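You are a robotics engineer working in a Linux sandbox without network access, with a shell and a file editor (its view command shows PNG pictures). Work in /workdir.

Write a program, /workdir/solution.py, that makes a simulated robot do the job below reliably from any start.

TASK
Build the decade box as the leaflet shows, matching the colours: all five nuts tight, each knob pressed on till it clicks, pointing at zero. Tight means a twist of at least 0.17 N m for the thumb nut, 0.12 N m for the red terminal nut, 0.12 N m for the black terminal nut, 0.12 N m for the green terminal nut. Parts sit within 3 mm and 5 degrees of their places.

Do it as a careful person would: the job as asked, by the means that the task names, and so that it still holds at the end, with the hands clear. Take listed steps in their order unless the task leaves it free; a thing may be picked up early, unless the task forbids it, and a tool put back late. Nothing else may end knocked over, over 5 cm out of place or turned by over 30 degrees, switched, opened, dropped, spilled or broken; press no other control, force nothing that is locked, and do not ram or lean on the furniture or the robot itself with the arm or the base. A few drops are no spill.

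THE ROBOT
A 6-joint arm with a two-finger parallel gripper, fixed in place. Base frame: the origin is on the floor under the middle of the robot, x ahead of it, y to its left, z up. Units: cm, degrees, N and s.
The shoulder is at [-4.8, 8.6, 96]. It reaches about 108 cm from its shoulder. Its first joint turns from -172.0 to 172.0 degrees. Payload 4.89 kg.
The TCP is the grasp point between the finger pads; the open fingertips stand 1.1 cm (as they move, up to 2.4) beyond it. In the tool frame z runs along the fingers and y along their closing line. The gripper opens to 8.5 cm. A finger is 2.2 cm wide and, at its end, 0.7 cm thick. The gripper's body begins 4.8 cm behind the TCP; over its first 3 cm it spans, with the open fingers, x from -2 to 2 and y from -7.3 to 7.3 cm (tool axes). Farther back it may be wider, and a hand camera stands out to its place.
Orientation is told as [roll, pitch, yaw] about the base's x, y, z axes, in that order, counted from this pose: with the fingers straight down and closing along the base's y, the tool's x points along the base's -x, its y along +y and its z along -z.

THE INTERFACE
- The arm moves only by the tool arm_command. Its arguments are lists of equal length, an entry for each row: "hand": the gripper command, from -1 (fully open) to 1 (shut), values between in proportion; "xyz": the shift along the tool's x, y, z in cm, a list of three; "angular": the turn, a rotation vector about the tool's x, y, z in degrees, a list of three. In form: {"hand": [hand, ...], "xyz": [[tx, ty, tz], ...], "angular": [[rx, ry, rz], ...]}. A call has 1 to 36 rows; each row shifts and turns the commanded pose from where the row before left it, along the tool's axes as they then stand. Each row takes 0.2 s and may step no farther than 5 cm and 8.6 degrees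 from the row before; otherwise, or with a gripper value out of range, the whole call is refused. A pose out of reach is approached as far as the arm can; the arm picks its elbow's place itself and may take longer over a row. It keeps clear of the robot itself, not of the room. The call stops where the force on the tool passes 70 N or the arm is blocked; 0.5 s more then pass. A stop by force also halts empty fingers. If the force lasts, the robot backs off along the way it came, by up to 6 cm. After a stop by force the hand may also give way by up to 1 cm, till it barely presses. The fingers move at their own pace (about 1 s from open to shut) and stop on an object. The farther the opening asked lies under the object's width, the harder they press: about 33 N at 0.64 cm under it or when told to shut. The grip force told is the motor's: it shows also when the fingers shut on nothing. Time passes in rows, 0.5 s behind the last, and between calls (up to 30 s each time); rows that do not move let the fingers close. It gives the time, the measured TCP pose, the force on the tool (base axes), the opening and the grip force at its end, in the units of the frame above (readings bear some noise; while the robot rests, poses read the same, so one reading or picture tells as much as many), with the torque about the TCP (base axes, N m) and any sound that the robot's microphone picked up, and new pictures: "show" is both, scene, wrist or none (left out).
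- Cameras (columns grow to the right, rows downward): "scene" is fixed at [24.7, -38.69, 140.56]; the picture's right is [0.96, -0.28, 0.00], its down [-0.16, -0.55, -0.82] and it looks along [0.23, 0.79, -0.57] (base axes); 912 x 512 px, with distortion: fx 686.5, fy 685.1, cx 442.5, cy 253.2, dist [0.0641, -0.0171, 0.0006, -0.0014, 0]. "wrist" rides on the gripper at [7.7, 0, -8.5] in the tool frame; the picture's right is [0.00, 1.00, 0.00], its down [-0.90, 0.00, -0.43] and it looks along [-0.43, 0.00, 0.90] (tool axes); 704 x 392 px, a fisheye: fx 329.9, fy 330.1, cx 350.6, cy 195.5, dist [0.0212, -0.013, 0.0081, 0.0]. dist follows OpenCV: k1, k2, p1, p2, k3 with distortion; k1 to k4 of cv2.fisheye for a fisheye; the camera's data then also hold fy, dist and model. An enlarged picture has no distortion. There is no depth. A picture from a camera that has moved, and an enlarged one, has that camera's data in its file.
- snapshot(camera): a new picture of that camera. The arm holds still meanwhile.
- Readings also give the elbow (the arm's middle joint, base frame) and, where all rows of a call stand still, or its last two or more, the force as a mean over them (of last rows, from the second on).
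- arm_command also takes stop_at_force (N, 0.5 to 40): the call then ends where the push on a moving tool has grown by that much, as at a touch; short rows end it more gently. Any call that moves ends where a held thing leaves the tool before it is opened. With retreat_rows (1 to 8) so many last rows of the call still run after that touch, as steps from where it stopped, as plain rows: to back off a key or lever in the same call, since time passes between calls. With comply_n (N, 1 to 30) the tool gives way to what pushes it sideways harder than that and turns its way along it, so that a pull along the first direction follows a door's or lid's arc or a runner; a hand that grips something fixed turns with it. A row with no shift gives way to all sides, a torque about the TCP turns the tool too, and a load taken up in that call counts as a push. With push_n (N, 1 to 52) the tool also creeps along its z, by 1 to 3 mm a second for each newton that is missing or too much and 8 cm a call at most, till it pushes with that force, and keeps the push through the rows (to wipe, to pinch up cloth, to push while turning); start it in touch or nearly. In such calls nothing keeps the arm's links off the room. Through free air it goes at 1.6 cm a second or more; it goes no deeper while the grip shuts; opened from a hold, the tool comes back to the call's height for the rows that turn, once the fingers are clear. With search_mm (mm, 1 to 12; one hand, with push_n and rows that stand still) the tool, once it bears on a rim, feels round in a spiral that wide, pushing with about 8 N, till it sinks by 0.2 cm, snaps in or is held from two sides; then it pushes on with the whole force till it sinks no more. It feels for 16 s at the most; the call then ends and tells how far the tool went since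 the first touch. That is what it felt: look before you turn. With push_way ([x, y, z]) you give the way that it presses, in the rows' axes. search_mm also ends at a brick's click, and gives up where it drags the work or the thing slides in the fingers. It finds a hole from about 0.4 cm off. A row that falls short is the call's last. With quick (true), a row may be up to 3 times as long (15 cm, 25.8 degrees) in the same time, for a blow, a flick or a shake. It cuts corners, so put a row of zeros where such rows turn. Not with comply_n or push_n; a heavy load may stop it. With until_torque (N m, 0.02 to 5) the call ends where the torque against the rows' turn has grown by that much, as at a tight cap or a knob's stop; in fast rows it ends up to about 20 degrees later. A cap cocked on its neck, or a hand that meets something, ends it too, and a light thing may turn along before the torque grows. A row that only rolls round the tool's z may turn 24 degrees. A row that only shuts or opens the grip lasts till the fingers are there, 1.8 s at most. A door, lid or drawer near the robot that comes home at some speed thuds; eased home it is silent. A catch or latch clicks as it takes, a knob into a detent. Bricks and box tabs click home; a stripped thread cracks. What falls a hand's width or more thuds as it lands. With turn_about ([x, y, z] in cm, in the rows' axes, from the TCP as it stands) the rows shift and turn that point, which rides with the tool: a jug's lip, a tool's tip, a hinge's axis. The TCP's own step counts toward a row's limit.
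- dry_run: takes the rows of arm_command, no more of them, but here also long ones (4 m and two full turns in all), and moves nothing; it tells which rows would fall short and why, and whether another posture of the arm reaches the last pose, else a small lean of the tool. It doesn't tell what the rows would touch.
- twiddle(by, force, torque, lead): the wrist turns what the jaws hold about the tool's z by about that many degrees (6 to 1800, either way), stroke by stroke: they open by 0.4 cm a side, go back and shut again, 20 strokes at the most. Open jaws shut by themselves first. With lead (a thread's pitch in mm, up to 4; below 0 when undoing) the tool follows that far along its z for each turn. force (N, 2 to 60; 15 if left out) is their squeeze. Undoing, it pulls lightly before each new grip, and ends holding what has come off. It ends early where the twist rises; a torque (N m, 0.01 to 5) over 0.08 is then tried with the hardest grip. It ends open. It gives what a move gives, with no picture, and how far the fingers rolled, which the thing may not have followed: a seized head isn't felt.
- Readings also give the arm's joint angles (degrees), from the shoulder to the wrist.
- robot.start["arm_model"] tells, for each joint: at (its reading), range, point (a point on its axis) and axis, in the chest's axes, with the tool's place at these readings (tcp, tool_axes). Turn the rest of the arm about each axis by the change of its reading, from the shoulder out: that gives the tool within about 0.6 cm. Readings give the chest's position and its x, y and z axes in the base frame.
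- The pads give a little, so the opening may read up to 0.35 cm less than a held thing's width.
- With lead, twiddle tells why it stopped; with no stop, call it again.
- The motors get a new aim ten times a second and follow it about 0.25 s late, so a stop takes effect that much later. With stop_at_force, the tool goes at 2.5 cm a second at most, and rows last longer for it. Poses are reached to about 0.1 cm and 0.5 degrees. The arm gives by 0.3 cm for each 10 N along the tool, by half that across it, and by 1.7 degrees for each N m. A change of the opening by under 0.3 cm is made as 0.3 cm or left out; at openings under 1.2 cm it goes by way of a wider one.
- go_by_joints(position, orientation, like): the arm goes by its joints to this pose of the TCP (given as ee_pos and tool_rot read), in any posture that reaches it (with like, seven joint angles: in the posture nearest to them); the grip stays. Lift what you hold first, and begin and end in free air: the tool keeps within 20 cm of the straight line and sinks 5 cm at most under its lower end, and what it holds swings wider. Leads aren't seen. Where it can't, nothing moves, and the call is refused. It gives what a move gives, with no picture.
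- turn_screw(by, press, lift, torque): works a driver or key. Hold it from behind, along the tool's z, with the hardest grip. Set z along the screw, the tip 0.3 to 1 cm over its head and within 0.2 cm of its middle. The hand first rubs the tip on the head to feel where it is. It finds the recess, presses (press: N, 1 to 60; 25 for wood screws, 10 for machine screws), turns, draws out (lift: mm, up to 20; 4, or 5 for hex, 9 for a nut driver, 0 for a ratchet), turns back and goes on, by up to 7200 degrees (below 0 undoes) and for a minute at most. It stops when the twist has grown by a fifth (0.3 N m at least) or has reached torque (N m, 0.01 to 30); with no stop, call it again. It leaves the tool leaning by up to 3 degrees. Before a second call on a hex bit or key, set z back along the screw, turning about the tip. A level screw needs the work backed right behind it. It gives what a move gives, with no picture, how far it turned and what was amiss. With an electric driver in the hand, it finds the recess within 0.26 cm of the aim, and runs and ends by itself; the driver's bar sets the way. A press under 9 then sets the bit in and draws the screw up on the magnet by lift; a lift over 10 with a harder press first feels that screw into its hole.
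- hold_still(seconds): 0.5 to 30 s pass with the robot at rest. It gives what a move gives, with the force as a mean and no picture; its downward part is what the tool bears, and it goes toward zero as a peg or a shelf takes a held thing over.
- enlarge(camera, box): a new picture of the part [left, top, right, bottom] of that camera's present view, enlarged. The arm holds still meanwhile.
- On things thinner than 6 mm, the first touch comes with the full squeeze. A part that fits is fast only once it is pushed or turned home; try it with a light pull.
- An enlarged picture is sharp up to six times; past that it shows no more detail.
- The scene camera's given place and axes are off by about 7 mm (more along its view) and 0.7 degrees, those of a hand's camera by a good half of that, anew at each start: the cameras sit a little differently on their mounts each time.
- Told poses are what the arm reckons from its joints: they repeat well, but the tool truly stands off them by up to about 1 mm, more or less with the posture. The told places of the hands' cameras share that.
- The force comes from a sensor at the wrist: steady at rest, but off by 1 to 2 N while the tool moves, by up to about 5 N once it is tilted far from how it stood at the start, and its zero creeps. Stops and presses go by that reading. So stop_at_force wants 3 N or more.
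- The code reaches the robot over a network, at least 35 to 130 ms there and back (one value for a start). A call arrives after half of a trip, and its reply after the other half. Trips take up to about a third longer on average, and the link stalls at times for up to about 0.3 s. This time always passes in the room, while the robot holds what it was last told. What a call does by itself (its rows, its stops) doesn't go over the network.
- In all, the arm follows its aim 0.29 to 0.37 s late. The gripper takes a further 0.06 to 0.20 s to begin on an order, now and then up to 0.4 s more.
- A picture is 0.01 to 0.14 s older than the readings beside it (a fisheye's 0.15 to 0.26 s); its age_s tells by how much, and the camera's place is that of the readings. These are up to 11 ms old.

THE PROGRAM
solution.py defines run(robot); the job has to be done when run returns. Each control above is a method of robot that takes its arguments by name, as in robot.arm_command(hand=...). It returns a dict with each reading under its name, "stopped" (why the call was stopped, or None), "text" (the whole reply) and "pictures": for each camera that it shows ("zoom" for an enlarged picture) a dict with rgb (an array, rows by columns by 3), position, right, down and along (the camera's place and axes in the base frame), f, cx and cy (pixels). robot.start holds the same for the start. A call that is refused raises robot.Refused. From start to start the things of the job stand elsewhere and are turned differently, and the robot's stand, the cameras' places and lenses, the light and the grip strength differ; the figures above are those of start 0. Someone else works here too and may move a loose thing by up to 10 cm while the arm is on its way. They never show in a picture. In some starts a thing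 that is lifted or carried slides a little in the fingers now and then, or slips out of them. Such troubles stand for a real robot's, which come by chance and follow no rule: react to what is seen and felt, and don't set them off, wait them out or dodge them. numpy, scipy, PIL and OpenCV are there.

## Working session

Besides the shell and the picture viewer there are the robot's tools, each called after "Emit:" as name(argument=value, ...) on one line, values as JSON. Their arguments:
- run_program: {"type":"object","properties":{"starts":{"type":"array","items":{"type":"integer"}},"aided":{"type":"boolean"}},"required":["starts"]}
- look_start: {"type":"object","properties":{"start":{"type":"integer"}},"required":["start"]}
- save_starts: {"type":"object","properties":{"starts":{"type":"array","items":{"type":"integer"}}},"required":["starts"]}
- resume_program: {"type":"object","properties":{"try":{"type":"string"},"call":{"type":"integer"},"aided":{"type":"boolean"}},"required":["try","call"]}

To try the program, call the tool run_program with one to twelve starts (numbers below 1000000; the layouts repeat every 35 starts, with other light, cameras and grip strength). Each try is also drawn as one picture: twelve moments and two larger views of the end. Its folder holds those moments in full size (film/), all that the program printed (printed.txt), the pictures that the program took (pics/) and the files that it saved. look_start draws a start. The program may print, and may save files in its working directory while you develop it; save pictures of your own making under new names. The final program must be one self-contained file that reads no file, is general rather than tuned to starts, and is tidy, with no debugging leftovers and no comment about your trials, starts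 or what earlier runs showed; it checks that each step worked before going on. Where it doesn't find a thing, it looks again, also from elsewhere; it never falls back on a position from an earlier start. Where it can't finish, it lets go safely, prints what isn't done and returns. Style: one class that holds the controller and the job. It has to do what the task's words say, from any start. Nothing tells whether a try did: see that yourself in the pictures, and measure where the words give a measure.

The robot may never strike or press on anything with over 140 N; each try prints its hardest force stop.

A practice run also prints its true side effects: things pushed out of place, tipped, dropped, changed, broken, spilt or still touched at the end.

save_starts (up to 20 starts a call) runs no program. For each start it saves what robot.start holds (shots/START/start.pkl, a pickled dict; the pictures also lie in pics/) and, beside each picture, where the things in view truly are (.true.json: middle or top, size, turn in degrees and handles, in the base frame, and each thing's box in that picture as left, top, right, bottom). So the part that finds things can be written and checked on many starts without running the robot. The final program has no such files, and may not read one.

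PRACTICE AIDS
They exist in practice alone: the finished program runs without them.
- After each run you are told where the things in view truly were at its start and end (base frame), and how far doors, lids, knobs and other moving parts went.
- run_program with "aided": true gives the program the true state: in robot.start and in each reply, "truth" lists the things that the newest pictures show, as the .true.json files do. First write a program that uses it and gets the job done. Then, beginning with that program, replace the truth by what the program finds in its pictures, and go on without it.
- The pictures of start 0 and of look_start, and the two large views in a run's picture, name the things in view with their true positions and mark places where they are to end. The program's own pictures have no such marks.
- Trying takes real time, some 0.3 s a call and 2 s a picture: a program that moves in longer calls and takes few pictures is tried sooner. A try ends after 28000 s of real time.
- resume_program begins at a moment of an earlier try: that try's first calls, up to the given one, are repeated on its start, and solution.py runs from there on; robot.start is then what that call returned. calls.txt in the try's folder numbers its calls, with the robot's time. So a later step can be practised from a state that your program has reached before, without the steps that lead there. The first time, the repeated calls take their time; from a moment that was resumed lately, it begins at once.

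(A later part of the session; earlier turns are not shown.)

```bash
cd /workdir; cat src/a_geometry.py src/b_models.py
```

```text
"""Builds the decade box: switch decks, dial panel, thumb nuts, collars, terminal nuts, knobs.

Units are cm, degrees and N. A pose is a 4 x 4 matrix in the base frame. Things are modelled as
stacks of cylinders and boxes, and are found by matching those models to the wrist pictures.
A step that goes wrong raises RuntimeError; the robot then looks round afresh and tries it again.
"""
from types import SimpleNamespace

import cv2
import numpy as np
from scipy import ndimage
from scipy.optimize import least_squares, linear_sum_assignment
from scipy.spatial.transform import Rotation

# ---------------------------------------------------------------- geometry

UP = np.array([0.0, 0.0, 1.0])
FINGERS_DOWN = np.diag([-1.0, 1.0, -1.0, 1.0])


def pose(xyz=(0, 0, 0), yaw=0.0, turn=(0, 0, 0)):
    """The pose at xyz, turned by the rotation vector `turn` and then by yaw about z."""
    out = np.eye(4)
    out[:3, :3] = (Rotation.from_euler("z", yaw, degrees=True)
                   * Rotation.from_rotvec(turn, degrees=True)).as_matrix()
    out[:3, 3] = xyz
    return out


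def shifted(frame, shift):
    out = frame.copy()
    out[:3, 3] += shift
    return out


def apply(frame, points):
    return np.asarray(points, float) @ frame[:3, :3].T + frame[:3, 3]


def inverse(frame):
    return np.linalg.inv(frame)


def turn_of(frame):
    return Rotation.from_matrix(frame[:3, :3]).as_rotvec(degrees=True)


def yaw_of(frame):
    return np.degrees(np.arctan2(-frame[0, 1], frame[1, 1]))


def tilt_of(frame):
    return np.degrees(np.arccos(np.clip(frame[2, 2], -1, 1)))


def wrap(angle):
    return (angle + 180) % 360 - 180


def heading(angle):
    return np.array([np.cos(np.radians(angle)), np.sin(np.radians(angle)), 0.0])


def bearing_of(vector):
    return np.degrees(np.arctan2(vector[1], vector[0]))


def length(vector):
    return np.linalg.norm(vector, axis=-1)


def grid(half_x, half_y, step):
    """Level offsets that fill a rectangle about the origin, as an array of rows by columns by 3."""
    xs, ys = (step * np.arange(-round(h / step), round(h / step) + 1) for h in (half_x, half_y))
    x, y = np.meshgrid(xs, ys, indexing="ij")
    return np.stack([x, y, 0 * x], axis=-1)


def peaks(score, spacing, least):
    """The indices of the local maxima of a map, the highest first."""
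    cells = np.argwhere((score == ndimage.maximum_filter(score, spacing)) & (score > least))
    return [tuple(cell) for cell in cells[np.argsort(-score[tuple(cells.T)])]]


# ---------------------------------------------------------------- models of the things

PAINTS = {"red": (175, 40, 35), "yellow": (200, 160, 30), "green": (35, 135, 65),
          "blue": (35, 70, 180), "brass": (170, 125, 25), "black": (48, 46, 46),
          "hole": (8, 8, 8), "white": (215, 212, 200), "metal": (130, 130, 130),
          "board": (45, 105, 60), "steel": (55, 68, 82), "bench": (112, 134, 145),
          "hand": (25, 25, 25)}
PAINT_NAMES = list(PAINTS)
PAINT_LOGS = np.log(np.array(list(PAINTS.values())) + 25.0)

DIALS = {"red": (-6.9, 2.2), "yellow": (-2.3, 2.2), "green": (2.3, 2.2), "blue": (6.9, 2.2)}
POSTS = {"red": (-4.2, -3.2), "black": (0.0, -3.2), "green": (4.2, -3.2)}
STUDS = [(-9.1, -3.6), (9.1, -3.6)]
HANDLES = [(-10.1, 2.2), (10.1, 2.2)]
BOARD_TOP, SEAT_TOP, RIM, PANEL_TOP, STUD_TOP, SHAFT_TOP, POST_TOP = 0.7, 1.2, 4.4, 4.6, 5.6, 6.0, 6.7
PANEL_REST, HANDLE_TOP = 1.4, 2.8
PITCH, THREAD = 0.08, 2160  # a nut's lead for each turn, and the degrees that it takes to run it down
LEAFLET_SLOPE = 65          # the leaflets lean back and rise no more steeply than this

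# For each kind: its width in the grip, the fingertips' height over its foot, and the height of its foot
# in the case where it meets its pin or seat, where it stops when lowered lightly, and where it is home.
KINDS = {"deck": dict(width=2.18, grip=2.4, meets=SEAT_TOP, stops=BOARD_TOP, home=BOARD_TOP),
         "panel": dict(width=0.6, grip=0.45, meets=POST_TOP, stops=RIM, home=RIM),
         "thumb nut": dict(width=2.38, grip=0.65, meets=STUD_TOP, stops=5.1, home=PANEL_TOP, tight=0.17),
         "collar": dict(width=1.87, grip=0.3, meets=POST_TOP, stops=PANEL_TOP, home=PANEL_TOP),
         "terminal nut": dict(width=1.79, grip=0.7, meets=POST_TOP, stops=6.3, home=5.8, tight=0.12),
         "knob": dict(width=2.5, grip=0.5, meets=SHAFT_TOP, stops=4.88, home=4.78)}


def disc(paint, radius, bottom, top, at=(0, 0)):
    return SimpleNamespace(round=True, paint=PAINT_NAMES.index(paint),
                           middle=np.array([*at, (bottom + top) / 2]),
                           half=np.array([radius, radius, (top - bottom) / 2]))


def block(paint, half, bottom, top, at=(0, 0)):
    return SimpleNamespace(round=False, paint=PAINT_NAMES.index(paint),
                           middle=np.array([*at, (bottom + top) / 2]),
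                           half=np.array([*half, (top - bottom) / 2]))


def part_shape(kind, colour):
    """A part that stands on its foot. A deck's key lies along -y, a knob points along +y."""
    if kind == "panel":
        return panel_shape()
    if kind == "deck":
        return [block(colour, (1.485, 1.485), 0.06, 0.7), block(colour, (0.48, 0.36), 0.06, 0.68, (0, -1.83)),
                disc(colour, 1.25, 0.7, 2.0), disc("white", 1.44, 2.0, 2.22),
                disc("metal", 1.08, 2.22, 3.44), disc(colour, 0.893, 3.44, 3.46),
                disc("metal", 0.297, 3.46, 5.25)]
    if kind == "knob":
        return [disc(colour, 1.385, 0.02, 0.25), disc(colour, 1.225, 0.25, 1.7), disc("black", 0.99, 1.72, 1.75),
                block("white", (0.09, 0.6), 1.76, 1.79, (0, 0.68)),
                block("metal", (0.085, 0.06), 0.25, 1.76, (0, 1.22)), disc("hole", 0.32, 0, 0.02)]
    foot, radius, top = {"collar": (0.02, 0.935, 1.2), "terminal nut": (0.32, 0.885, 2.08),
                         "thumb nut": (0.6, 1.175, 1.61)}[kind]
    stem = [] if kind == "collar" else [disc("brass", 0.65, 0.02, foot)]
    return stem + [disc(colour, radius, foot, top), disc("hole", 0.278, 0, top + 0.02)]


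def ways_to_rest(kind, shape):
    """How a part can rest over the origin: on its foot first, then on its side, top along x, or upside down."""
    if kind == "panel":
        return [pose([0, 0, height], turn=(tilt, 0, 0)) for height in (0, 2, 4) for tilt in (0, -12, 12, -24, 24)]
    ways = {"deck": [(92, 0), (92, 180), (92, 270), (112, 90)], "collar": [(90, 0)]}.get(kind, [(90, 0), (180, 0)])
    rests = [np.eye(4)]
    for tilt, spin in ways:
        frame = pose(turn=(0, tilt, 0)) @ pose(yaw=spin)
        rests.append(shifted(frame, -footing(shape, frame)))
    return rests


def footing(shape, frame):
    """The point under a shape's middle at the level of its lowest edge."""
    edges = apply(frame, outline(shape, UP, 0.3)[0])
    return np.array([*apply(frame, bounds(shape)[0] * UP)[:2], edges[:, 2].min()])


def make_part(kind, colour, seat):
    """A part of the job; `seat` is its place in the case's frame."""
    shape = part_shape(kind, colour)
    return SimpleNamespace(
        kind=kind, name=f"{colour} {kind}", seat=seat, shape=shape, rests=ways_to_rest(kind, shape),
        look={"brass": "yellow", "black": "dark"}.get(colour, colour), keyed=kind in ("deck", "panel", "knob"),
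        pose=None,              # while it is loose
        upset=False,            # it may have fallen over, or onto something
        last_seen=None,         # where it last stood, or slipped out of the fingers
        not_at=[],              # places where it was looked for in vain
        blocked=[],             # grips that the hand couldn't get to
        turned=0.0,             # how far a nut has been run down
        placed=False, fastened=False, done=False, **KINDS[kind])


def list_parts():
    """The parts in the leaflet's order."""
    return [*(make_part("deck", colour, at) for colour, at in DIALS.items()),
            make_part("panel", "white", (0, 0)),
            *(make_part("thumb nut", "brass", at) for at in STUDS),
            *(make_part(kind, colour, at) for kind in ("collar", "terminal nut") for colour, at in POSTS.items()),
            *(make_part("knob", colour, at) for colour, at in DIALS.items())]


def case_shape():
    shape = [block("steel", (11, 0.12), 0, RIM, (0, y)) for y in (-5.48, 5.48)]
    shape += [block("steel", (0.12, 5.6), 0, RIM, (x, 0)) for x in (-10.88, 10.88)]
    shape += [block("board", (10.76, 5.36), 0, BOARD_TOP)]
    for colour, (x, y) in DIALS.items():
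        shape += [block(colour, (1.85, 0.15), BOARD_TOP, SEAT_TOP, (x, y + 1.7))]
        for side in (-1, 1):
            shape += [block(colour, (0.15, 1.85), BOARD_TOP, SEAT_TOP, (x + 1.7 * side, y)),
                      block(colour, (0.5, 0.15), BOARD_TOP, SEAT_TOP, (x + 1.07 * side, y - 1.7))]
    for at in POSTS.values():
        shape += [disc("metal", 0.6, BOARD_TOP, RIM - 0.01, at), disc("white", 0.6, RIM - 0.01, RIM, at),
                  disc("brass", 0.24, RIM, POST_TOP - 0.1, at)]
    for at in STUDS:
        shape += [disc("metal", 0.5, BOARD_TOP, RIM, at), disc("metal", 0.24, RIM, STUD_TOP - 0.1, at)]
    return shape


def panel_shape():
    shape = [block("white", (11, 5.6), 0, 0.2)]
    for colour, (x, y) in DIALS.items():
        shape += [disc("hole", 0.41, 0.2, 0.202, (x, y)), block(colour, (1.59, 0.35), 0.2, 0.202, (x, -0.42))]
    shape += [disc("hole", 0.35, 0.2, 0.202, at) for at in [*POSTS.values(), *STUDS]]
    for x, y in HANDLES:
        shape += [block("metal", (0.3, 2.5), HANDLE_TOP - 0.8, HANDLE_TOP, (x, y))]
        shape += [block("metal", (0.3, 0.3), 0.2, HANDLE_TOP - 0.8, (x, y + dy)) for dy in (-2.2, 2.2)]
    return shape


def rest_shape():
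    """The wooden H that the panel lies on at first, in the panel's frame."""
    strips = [block("brass", (0.6, 4.8), -PANEL_REST, 0, (x, -0.35)) for x in (-5.5, 5.5)]
    return [*strips, block("brass", (4.9, 0.8), -PANEL_REST, -0.9, (0, -0.35))]


def fingertip(opening):
    """How far the fingertips stand beyond the TCP."""
    return np.interp(opening, [0, 2, 3.2, 4.5, 6.5, 8.5], [2.4, 2.43, 2.35, 2.19, 1.8, 1.1])


def finger_shape(opening):
    """What the fingers hide from the wrist camera, in the tool frame."""
    tip, shape = fingertip(opening), []
    for side in (-1, 1):
        shape += [block("hand", (1.2, 0.45), tip - 3.8, tip + 0.1, (0, side * (opening / 2 + 0.42))),
                  block("hand", (1.0, 0.75), tip - 3.8, tip - 0.2, (0, side * (opening / 2 + 0.9))),
                  block("hand", (2.1, 2.2), -9, tip - 3.2, (0, side * (opening / 2 + 2.2)))]
    return shape


def hand_points(opening):
    """Points that fill the hand and its camera, in the tool frame."""
    tip, face = fingertip(opening), opening / 2
    solids = [block("hand", (2, 6.5), -10, tip - 6), disc("hand", 3.9, -28, -7),
              block("hand", (1.3, 1.4), -10.6, -7.7, (7.7, 0)), block("hand", (0.6, 1.4), -11.4, -9.2, (9.5, 0)),
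              block("hand", (1.1, 4.2), -11.5, -7, (-4.2, 0))]
    for side in (-1, 1):
        solids += [block("hand", (1.1, 0.375), tip - 3.8, tip, (0, side * (face + 0.375))),
                   block("hand", (0.8, 0.3), tip - 3.8, tip - 0.7, (0, side * (face + 1.05))),
                   block("hand", (1.9, 1.65), tip - 6, tip - 3.9, (0, side * (face + 1.65)))]
    return fill(solids)


def fill(shape):
    """A few points in each solid of a shape, its corners or rim among them."""
    points = []
    for solid in shape:
        axes = [np.linspace(-1, 1, 2 + int(np.sqrt(4 * half))) for half in solid.half]
        unit = np.stack(np.meshgrid(*axes), axis=-1).reshape(-1, 3)
        if solid.round:
            unit[:, :2] /= np.maximum(length(unit[:, :2]), 1)[:, None]
        points.append(solid.middle + unit * solid.half)
    return np.concatenate(points)


def bounds(shape):
    """The middle of a shape and the radius of a ball that holds it."""
    low = np.min([solid.middle - solid.half for solid in shape], axis=0)
    high = np.max([solid.middle + solid.half for solid in shape], axis=0)
    return (low + high) / 2, length(high - low) / 2


def gaps(scene, points, most=3.0):
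    """How far each point is from the nearest solid in a list of (shape, pose); below zero inside."""
    gap = np.full(points.shape[:-1], most)
    for shape, frame in scene:
        middle, radius = bounds(shape)
        near = length(points - apply(frame, middle)) < radius + most
        local, least = apply(inverse(frame), points[near]), gap[near]
        for solid in shape if near.any() else []:
            beyond = abs(local - solid.middle) - solid.half
            if solid.round:
                beyond[:, 0], beyond[:, 1] = length((local - solid.middle)[:, :2]) - solid.half[0], -np.inf
            least = np.minimum(least, length(np.maximum(beyond, 0)) + np.minimum(beyond.max(axis=1), 0))
        gap[near] = least
    return gap


def cast(scene, origin, rays, shrink=0.0):
    """For each ray: the paint of what it meets first in a list of (shape, pose), and how far off."""
    paint, depth = np.full(len(rays), PAINT_NAMES.index("bench")), np.full(len(rays), np.inf)
    for shape, frame in scene:
        start, way = apply(inverse(frame), origin), frame[:3, :3].T @ rays.T + 1e-12
        middle, radius = bounds(shape)
        within_sight = ((middle - start) @ way) ** 2 > length(middle - start) ** 2 - radius ** 2
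        for solid in shape if within_sight.any() else []:
            offset, half = start - solid.middle, np.maximum(solid.half - shrink, 0)
            slabs = (-half - offset)[:, None] / way, (half - offset)[:, None] / way
            near, far = np.minimum(*slabs).max(axis=0), np.maximum(*slabs).min(axis=0)
            if solid.round:
                a, b = way[0] ** 2 + way[1] ** 2, offset[:2] @ way[:2]
                gap = b * b - a * (offset[:2] @ offset[:2] - half[0] ** 2)
                root = np.sqrt(np.maximum(gap, 0))
                near, far = np.maximum(near, (-b - root) / a), np.minimum(far, (-b + root) / a)
            hit = (near < far) & (near > 0) & (near < depth)
            paint[hit], depth[hit] = solid.paint, near[hit]
    return paint, depth


def outline(shape, eye, spacing):
    """Points on the edges of a shape as seen from `eye`, and the edges' directions there."""
    points, tangents = [], []

    def add_line(a, b):
        count = int(length(b - a) / spacing)
        points.extend(a + (b - a) * (i + 0.5) / count for i in range(count))
        tangents.extend([(b - a) / max(length(b - a), 1e-9)] * count)

    for solid in shape:
        middle, half = solid.middle, solid.half
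        levels = [half[2] * UP, -half[2] * UP] if half[2] > 0.02 else [half[2] * UP]
        if solid.round:
            angles = np.linspace(0, 2 * np.pi, max(32, int(6.3 * half[0] / spacing)), endpoint=False)
            ring = np.stack([np.cos(angles), np.sin(angles), 0 * angles], axis=1)
            for level in levels:
                points.extend(middle + level + half[0] * ring)
                tangents.extend(np.cross(UP, ring))
            to_eye = (eye - middle)[:2]
            spread = np.degrees(np.arccos(min(1, half[0] / max(length(to_eye), 1e-9))))
            for side in (-1, 1):
                flank = middle + half[0] * heading(bearing_of(to_eye) + side * spread)
                add_line(flank - half[2] * UP, flank + half[2] * UP)
        else:
            corners = [middle + half * signs for signs in ((1, 1, 0), (-1, 1, 0), (-1, -1, 0), (1, -1, 0))]
            for level in levels:
                for i in range(4):
                    add_line(corners[i - 1] + level, corners[i] + level)
    return np.array(points), np.array(tangents)
```

```bash
cd /workdir; cat src/c_pictures.py src/d_finding.py
```

```text
# ---------------------------------------------------------------- pictures

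LOOKS = ("bench", "red", "yellow", "green", "blue", "shade", "dark", "light", "grey")
LIKENESS = np.array([                                   # how well each look suits each paint
    [-1, 1, -1, -1, -1, -0.3, 0.1, 0, 0.1],             # red
    [-1, -1, 1, -1, -1, -0.3, 0.1, 0, 0.1],             # yellow
    [-1, -1, -1, 1, -1, -0.1, 0.1, 0, 0.1],             # green
    [-1, -1, -1, -1, 1, -0.1, 0.1, 0, 0.1],             # blue
    [-1, -1, 1, -1, -1, -0.3, 0.1, 0, 0.1],             # brass
    [-1, -0.5, -0.5, -0.5, -0.5, 0.2, 1, 0, 0.5],       # black
    [-0.3, 0, 0, 0, 0, 0.5, 1, -0.3, 0.3],              # hole
    [-1, -0.3, -0.3, -0.3, -0.3, -0.5, -0.5, 1, 0.5],   # white
    [-0.3, 0, 0, 0, 0, 0.3, 0.5, 0.8, 0.8],             # metal
    [-1, -1, -1, 1, -1, 0, 0.3, -0.5, 0.3],             # board
    [-0.3, -1, -1, -0.5, -0.5, 1, 1, -0.5, 0.3],        # steel
    [1, -1, -1, -1, -1, 0.6, -0.7, -0.5, 0]])           # bench


def classify(rgb):
    """The look of each pixel, once exposure and colour cast are evened out on the bench mat."""
    rgb = cv2.GaussianBlur(rgb.astype(np.float32), (0, 0), 0.6) + 4
    r, g, b = np.moveaxis(rgb, 2, 0)
    bluish = (b > 1.12 * r) & (b < 1.7 * r) & (g > 1.04 * r) & (g > 60) & (g > 0.75 * b)
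    ratio = rgb / (np.median(rgb[bluish], axis=0) if bluish.mean() > 0.03 else PAINTS["bench"])
    log_r, log_g, log_b = np.moveaxis(np.log(ratio), 2, 0)
    even = ratio * PAINTS["bench"]
    r, g, b = np.moveaxis(even, 2, 0)
    tint = np.hypot(log_r - log_g, log_b - log_g)
    mat = (tint < 0.11) & (log_g > -0.45) & (log_g < 0.35)
    rules = [ndimage.binary_opening(mat, np.ones((3, 3))),
             (r > 1.3 * np.maximum(g, b) + 4) & (g - b < 0.35 * (r - b)),
             (np.minimum(r, g) > 1.3 * b + 5) & (r > 0.92 * g),
             g > 1.12 * np.maximum(r, b) + 3,
             (b > 1.27 * g + 5) & (b > 1.55 * r),
             (tint < 0.13) & (log_g < -0.3),
             even.max(axis=2) < 90,
             even.min(axis=2) > 145]
    return np.select(rules, range(len(rules)), LOOKS.index("grey")).astype(np.uint8)


def make_view(picture, mount, blinds=()):
    """A picture with its camera's pose, corrected for how the camera sits on its mount."""
    left, _, right = np.linalg.svd(np.array([picture["right"], picture["down"], picture["along"]]).T)
    told = pose(picture["position"])
    told[:3, :3] = left @ right
    logs = np.log(cv2.GaussianBlur(picture["rgb"].astype(np.float32), (0, 0), 0.8) + 25)
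    return SimpleNamespace(told=told, frame=told @ mount, logs=logs, looks=classify(picture["rgb"]),
                           focal=np.array([picture["f"], picture.get("fy", picture["f"])]),
                           centre=np.array([picture["cx"], picture["cy"]]), blinds=list(blinds),
                           fisheye=picture["dist"] if picture.get("model") == "fisheye" else None)


def project(view, points):
    local = apply(inverse(view.frame), points)
    flat = local[..., :2] / np.maximum(local[..., 2:], 1e-3)
    if view.fisheye is not None:
        r = np.maximum(length(flat), 1e-9)
        angle = np.arctan(r)
        flat *= (angle / r * np.polyval([*view.fisheye[::-1], 1], angle * angle))[..., None]
    return flat * view.focal + view.centre


def in_picture(view, pixels, margin=2):
    inside = ((pixels > margin) & (pixels < np.array(view.looks.shape[::-1]) - 1 - margin)).all(axis=-1)
    return inside if view.fisheye is None else inside & (length(pixels - view.centre) < 1.05 * view.focal[0])


def looks_at(view, pixels):
    rows, columns = view.looks.shape
    cells = np.rint(np.clip(pixels, 0, (columns - 1, rows - 1))).astype(int)
    return view.looks[cells[..., 1], cells[..., 0]]


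def shows(view, points, *looks):
    """Which of the points are seen against one of these looks."""
    pixels = project(view, points)
    return in_picture(view, pixels) & np.isin(looks_at(view, pixels), [LOOKS.index(look) for look in looks])


def sample(image, pixels):
    """The image's values at a two-dimensional array of pixel positions."""
    pixels = pixels.astype(np.float32)
    return cv2.remap(image, pixels[..., 0], pixels[..., 1], cv2.INTER_LINEAR, borderMode=cv2.BORDER_REPLICATE)


def rays_to(view, points):
    rays = points - view.frame[:3, 3]
    return rays / length(rays)[..., None]


def visible_edges(view, shape, frame, others, spacing):
    """The shape's edge points that should show as a change of colour in this view."""
    eye = view.frame[:3, 3]
    local, tangents = outline(shape, apply(inverse(frame), eye), spacing)
    points = apply(frame, local)
    across = np.cross(rays_to(view, points), tangents @ frame[:3, :3].T)
    across /= np.maximum(length(across), 1e-9)[:, None]
    scene = [(shape, frame), *others]
    paint_a, paint_b = (cast(scene, eye, rays_to(view, points + step * across))[0] for step in (-0.012, 0.012))
    in_sight = cast(scene, eye, rays_to(view, points), shrink=0.005)[1] > length(points - eye)
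    change = PAINT_LOGS[paint_b] - PAINT_LOGS[paint_a]
    grey = change.mean(axis=1, keepdims=True)
    shiny = np.isin(np.stack([paint_a, paint_b]), PAINT_NAMES.index("metal")).any(axis=0)
    change -= grey * np.where(shiny, 1, np.where(length(change - grey) > 0.5, 0.85, 0))[:, None]
    hidden = np.isin(np.stack([paint_a, paint_b]), PAINT_NAMES.index("hand")).any(axis=0)
    keep = (length(change) > 0.45) & in_sight & ~hidden & in_picture(view, project(view, points), 6)
    normals = project(view, points + 0.01 * across) - project(view, points)
    return SimpleNamespace(view=view, local=local[keep], paints=np.stack([paint_a, paint_b], axis=1)[keep],
                           normals=normals[keep] / length(normals[keep])[:, None],
                           change=change[keep] / length(change[keep])[:, None])


def trace_edges(edges, frame, reach):
    """Looks within `reach` cm across each edge for the change of colour that is expected there."""
    view, points = edges.view, apply(frame, edges.local)
    edges.scale = length(points - view.frame[:3, 3]) / view.focal[0]
    pixels, span = project(view, points), reach / np.median(edges.scale) + 1.5
    steps = np.arange(-span - 1.5, span + 1.6, 0.5)
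    strips = sample(view.logs, pixels[:, None] + steps[:, None] * edges.normals[:, None])
    profile = np.einsum("nsc,nc->ns", strips, edges.change)
    rise, steps = profile[:, 6:] - profile[:, :-6], steps[3:-3]
    best = np.clip((rise * np.exp(-0.5 * (steps / span) ** 2)).argmax(axis=1), 1, len(steps) - 2)
    before, peak, after = (rise[np.arange(len(best)), best + i] for i in (-1, 0, 1))
    nudge = np.clip(0.5 * (before - after) / np.minimum(before - 2 * peak + after, -1e-6), -1, 1)
    edges.found = pixels + (steps[best] + 0.5 * nudge)[:, None] * edges.normals
    edges.clear = peak > 0.07


def edge_errors(edges, frame):
    misses = project(edges.view, apply(frame, edges.local)) - edges.found
    return (misses * edges.normals).sum(axis=1) * edges.scale


def fit(views, shape, guess, slack, others=(), reaches=(0.25, 0.12, 0.06, 0.04), spacing=0.1):
    """Refines a pose on the edges in the pictures.

    `slack` tells how far the guess may be off in x, y, z and in turns about these (the shape's axes).
    The result holds the pose, the share of the expected edges that were seen, and as its
    support the number of edge points that were seen less the number that were missed.
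    """
    slack = np.array(slack, float)
    free, change = slack > 0, np.zeros(6)
    result = SimpleNamespace(pose=guess, share=0.0, support=-np.inf, edges=[])

    def moved(values):
        change[free] = values
        return guess @ pose(change[:3], turn=change[3:])

    for reach in reaches:
        seen = [visible_edges(view, shape, result.pose, [*others, *view.blinds], spacing) for view in views]
        seen = [edges for edges in seen if len(edges.local) > 5]
        if not seen:
            return result
        for edges in seen:
            trace_edges(edges, result.pose, reach)
        soft = max(reach / 4, 0.012)

        def cost(values):
            errors = np.concatenate([edge_errors(e, moved(values))[e.clear] for e in seen]) / soft
            return np.concatenate([np.sign(errors) * np.sqrt(np.log1p(errors ** 2)), 3 * values / slack[free]])

        result.pose = moved(least_squares(cost, change[free], x_scale=slack[free], max_nfev=15).x)
    for edges in seen:
        edges.good = edges.clear & (abs(edge_errors(edges, result.pose)) < 0.03 + 0.7 * edges.scale)
    good = np.concatenate([edges.good for edges in seen])
    result.edges, result.share, result.support = seen, good.mean(), 2 * good.sum() - len(good)
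    return result


def best_turn(view, part, guess, others):
    """The pose, turned about the part's axis to where its key or pointer is seen."""
    fits = [fit([view], part.shape, guess @ pose(yaw=yaw), (0.3, 0.3, 0, 0, 0, 15), others, (0.3, 0.12, 0.06))
            for yaw in range(0, 360, 15) if part.keyed]
    return max(fits, key=lambda result: result.support).pose if fits else guess


def likeness(view, shape, frame, others, offsets):
    """How much the view looks like the shape among the others, from -1 to 1, at each offset of its pose.

    The result is None where too little of the shape would be in sight.
    """
    middle, radius = bounds(shape)
    centre, eye, step = apply(frame, middle), view.frame[:3, 3], (radius + 0.3) / (14 if radius < 5 else 40)
    if not in_picture(view, project(view, centre)):
        return None
    plane = np.linalg.svd([centre - eye])[2][1:]
    points = centre + grid(radius + 0.3, radius + 0.3, step)[..., :2] @ plane
    paint, depth = cast([(shape, frame)], eye, rays_to(view, points.reshape(-1, 3)))
    inside = np.isfinite(depth)
    near = (ndimage.distance_transform_edt(~inside.reshape(points.shape[:2])) <= max(1.5, 0.4 / step)).ravel()
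    points, paint, depth, inside = points.reshape(-1, 3)[near], paint[near], depth[near], inside[near]
    pixels = project(view, points)
    background, cover = cast([*others, *view.blinds], eye, rays_to(view, points))
    seen = in_picture(view, pixels) & np.where(inside, cover > depth, background != PAINT_NAMES.index("hand"))
    if seen[inside].mean() < 0.6 or seen[~inside].mean() < 0.2:
        return None
    weights = seen * np.where(inside, 0.6 / seen[inside].sum(), 0.4 / seen[~inside].sum())
    shifts = project(view, centre + offsets) - project(view, centre)
    looks = looks_at(view, pixels[seen] + shifts[:, None])
    if (paint[inside] == PAINT_NAMES.index("black")).mean() > 0.6:
        looks[looks == LOOKS.index("shade")] = LOOKS.index("dark")
    behind = LIKENESS[background[seen], looks]
    evidence = LIKENESS[paint[seen], looks] - np.maximum(behind, 0) * np.isfinite(cover[seen])
    return np.where(inside[seen], evidence, behind) @ weights[seen]


def match(views, shape, frames, others, reach, step):
    """The best of these poses, shifted by up to `reach`, as (score, pose), on the views that agree best."""
    offsets, best = grid(reach, reach, step).reshape(-1, 3), (-1.0, frames[0])
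    for frame in frames:
        scores = [likeness(view, shape, frame, others, offsets) for view in views]
        scores = [score for score in scores if score is not None]
        if scores:
            top = np.sort(scores, axis=0)[-4:]
            score = top.sum(axis=0) / max(len(top), min(len(views), 1.5))
            if score.max() > best[0]:
                best = score.max(), shifted(frame, offsets[score.argmax()])
    return best


# ---------------------------------------------------------------- finding the things

def find_plate(views, shape, centre, face, look, rests=(np.eye(4),)):
    """The pose of the panel or the case, by its broad face that lies `face` above its origin, or None."""
    step, candidates = 0.5, []
    ground, cells = centre + grid(60, 60, step), grid(14, 14, step)
    for view in views:
        filled = shows(view, ground + face * UP, look).astype(np.float32)
        bare = shows(view, ground + face * UP, "bench").astype(np.float32)
        scores = []
        for yaw in range(0, 180, 6):
            outside = (abs(apply(pose(yaw=-yaw), cells))[..., :2] - (10.8, 5.4)).max(axis=2)
            body, rim = outside < 0, (outside > 0.5) & (outside < 2.5)
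            scores.append(cv2.filter2D(filled, -1, body / body.sum() - rim / rim.sum())
                          + cv2.filter2D(bare, -1, 0.3 * rim / rim.sum() - body / body.sum()))
        score, turn = np.max(scores, axis=0), 6 * np.argmax(scores, axis=0)
        candidates += [(score[cell], ground[cell], turn[cell]) for cell in peaks(score, 25, 0.3)[:2]]
    for _, place, yaw in sorted(candidates, key=lambda candidate: -candidate[0])[:5]:
        results = []
        for flip in (0, 180):
            frames = [pose(place, yaw + flip + change) @ rest for change in range(-6, 7, 3) for rest in rests]
            guess, tilt = match(views, shape, frames, (), 2.0, 0.5)[1], 15 * (len(rests) > 1)
            result = fit(views, shape, guess, (2, 2, 2, tilt, tilt, 6), (), (1.0, 1.0, 0.6, 0.3, 0.15), 0.4)
            results.append((colours_agree(views, result.pose, shape), result.share, result.pose))
        agreement, share, frame = max(results, key=lambda result: result[0])
        if agreement > 0.15 and share > 0.28:
            return frame
    return None


def colours_agree(views, frame, shape):
    """The share of the shape's red, yellow and blue marks that the best view shows in their places."""
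    marks = [solid for solid in shape if PAINT_NAMES[solid.paint] in ("red", "yellow", "blue")]
    return max(np.mean([shows(view, apply(frame, mark.middle + mark.half * UP), PAINT_NAMES[mark.paint])
                        for mark in marks]) for view in views)


def turned(rest, place, step, keyed):
    """The poses of a part that rests in this way at this place, `step` degrees apart where that matters."""
    return [pose(place, yaw) @ rest for yaw in (range(0, 360, step) if keyed or 1 < tilt_of(rest) < 179 else [0])]


def identify(views, part, place, others):
    """How well the part, resting near this place, explains the views: (score up to 1, pose)."""
    frames = turned(part.rests[0], place, 30, part.keyed)[:3]
    if part.upset:
        frames += [frame for rest in part.rests[1:3] for frame in turned(rest, place, 45, False)]
    coarse = 0.35 if part.kind == "deck" else 0.2
    score, frame = match(views, part.shape, frames, others, 6 * coarse, coarse)
    if score < 0.33:
        return 0.0, frame
    place, upright = footing(part.shape, frame), tilt_of(frame) < 1
    frames = [frame for rest in (part.rests[:1] if upright else part.rests[1:])
              for frame in turned(rest, place, 15, part.keyed and upright)]
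    score, frame = match(views, part.shape, frames, others, coarse if upright else 0.6, 0.1)
    slack = (0.5, 0.5, 0, 0, 0, 8 * part.keyed) if upright else (0.5, 0.5, 0.5, 8, 8, 0)
    result = fit(views, part.shape, frame, slack, others, (0.3, 0.2), 0.25)
    return (score + result.share) / 2, result.pose


def find_rest(views, part, place, others):
    """The best fit among all the ways that the part may lie near this place, from close views."""
    guesses = []
    for rest in part.rests:
        frames = turned(rest, place, 15, part.keyed)
        guesses += [match(views, part.shape, frames[i:i + 3], others, 1.2, 0.15) for i in range(0, len(frames), 3)]
    guesses = sorted(guesses, key=lambda guess: -guess[0])[:12]
    fits = [fit(views, part.shape, frame, (0.8, 0.8, 0.8, 15, 15, 15 * part.keyed), others,
                (0.5, 0.3, 0.15, 0.08, 0.05), 0.15) for _, frame in guesses]
    return max(fits, key=lambda result: result.support)


def find_parts(views, floor, parts, others):
    """Sets the pose of each of these parts, or None where it isn't found.

    `floor` holds the points that a part could rest on. Those off the bench count only for upset parts.
    """
    step = length((floor[1, 0] - floor[0, 0])[:2])
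    bare = np.max([shows(view, floor, "bench") for view in views], axis=0).astype(float)
    close, around = (ndimage.uniform_filter(bare, round(size / step)) for size in (1.5, 7))
    on_top, apart = floor[..., 2] > floor[..., 2].min() + 0.1, gaps(others, floor + UP) > 0.7
    in_the_open = around * ((close < 0.75) & (around > 0.3) & apart & ~on_top)
    for look in {part.look for part in parts}:
        alike, places = [part for part in parts if part.look == look], []
        glossy = ["grey", "shade"] if look == "dark" else []
        spots = [shows(view, floor + 0.8 * UP, look, *glossy).astype(float) for view in views]
        spots = [-ndimage.gaussian_laplace(spot, 0.9 / step) * (0.9 / step) ** 2 for spot in spots]
        votes = np.sort(spots, axis=0)[-4:].mean(axis=0)
        cells = peaks(votes * in_the_open, round(3 / step), 0.06)[:30]
        if any(part.upset for part in alike):
            cells += peaks(votes * (on_top & apart), round(3 / step), 0.06)[:6]
        for cell in cells:
            taken = [footing(part.shape, frame) for found in places for part, (score, frame) in zip(alike, found)
                     if score > 0.55]
            if all(length(floor[cell] - place) > 1.8 for place in taken):
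                places.append([identify(views, part, floor[cell], others) if part.upset or not on_top[cell]
                               else (0.0, np.eye(4)) for part in alike])
        scores = np.array([[score for score, _ in found] for found in places]).reshape(-1, len(alike))
        for column, part in enumerate(alike):
            part.pose = None
            for row, found in enumerate(places):
                at = found[column][1][:3, 3]
                scores[row, column] -= 0.12 * sum(length(at - other) < 1.5 for other in part.not_at)
                scores[row, column] -= 0.3 if part.upset else 0.37
                if part.last_seen is not None:
                    scores[row, column] -= np.interp(length((at - part.last_seen)[:2]), [0, 11, 25], [0, 0.03, 0.15])
        for row, column in zip(*linear_sum_assignment(np.maximum(scores, 0), maximize=True)):
            if scores[row, column] > 0:
                alike[column].pose = places[row][column][1]


def sit_of_camera(views, panel):
    """How the camera sits on its mount, and the panel's true pose, from views of it from several sides."""
    shape = panel_shape()
    fits = [fit([view], shape, panel, (2, 2, 2, 3, 3, 3), (), (1.0, 0.6, 0.3, 0.12, 0.06, 0.04), 0.2)
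            for view in views]
    seen = [result.edges[0] for result in fits if result.share > 0.6]
    if len(seen) < 4:
        raise RuntimeError("the panel wasn't seen clearly enough to calibrate the camera")

    def unpack(values):
        return pose(values[:3], turn=values[3:6]), panel @ pose(values[6:9], values[9])

    def cost(values):
        mount, frame = unpack(values)
        for edges in seen:
            edges.view.frame = edges.view.told @ mount
        errors = [(edge_errors(edges, frame) / np.maximum(edges.scale, 0.03))[edges.good] for edges in seen]
        return np.concatenate([*errors, values[:6]])

    return unpack(least_squares(cost, np.zeros(10), loss="soft_l1").x)


def map_obstacles(views, ground, known):
    """A map of the things that have no model: they may reach up to where some view sees the bench behind.

    Gives the distance from them for each cell at each level, and the cells that are bare bench.
    """
    step = length(ground[1, 0] - ground[0, 0])
    levels = np.arange(0, 20, step)
    heights, unseen = np.zeros(ground.shape[:2]), np.ones(ground.shape[:2], bool)
    for level in levels:
        unseen[unseen] = ~np.any([shows(view, ground[unseen] + level * UP, "bench") for view in views], axis=0)
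        heights[unseen] = level + step
    bare = ndimage.binary_opening(heights == 0, iterations=3)
    before_the_bench = np.cumsum(bare, axis=0) == 0
    modelled = np.minimum(gaps(known, ground + 0.5 * UP), gaps(known, ground + 1.5 * UP)) < 1.0
    heights[before_the_bench | modelled] = 0
    white = np.max([shows(view, ground, "light") for view in views], axis=0) & (heights > 0)
    leaflet = ndimage.uniform_filter(white - 0.35 * (heights > 0), round(8 / step)) > 0
    slope = 1 + np.tan(np.radians(LEAFLET_SLOPE)) * step * np.cumsum(leaflet & (heights > 0), axis=0)
    heights[leaflet] = np.minimum(heights, slope)[leaflet]
    solid = ndimage.grey_closing(heights, size=3)[..., None] > levels
    return step * (ndimage.distance_transform_edt(~solid) - ndimage.distance_transform_edt(solid) - 0.5 * ~solid), bare
```

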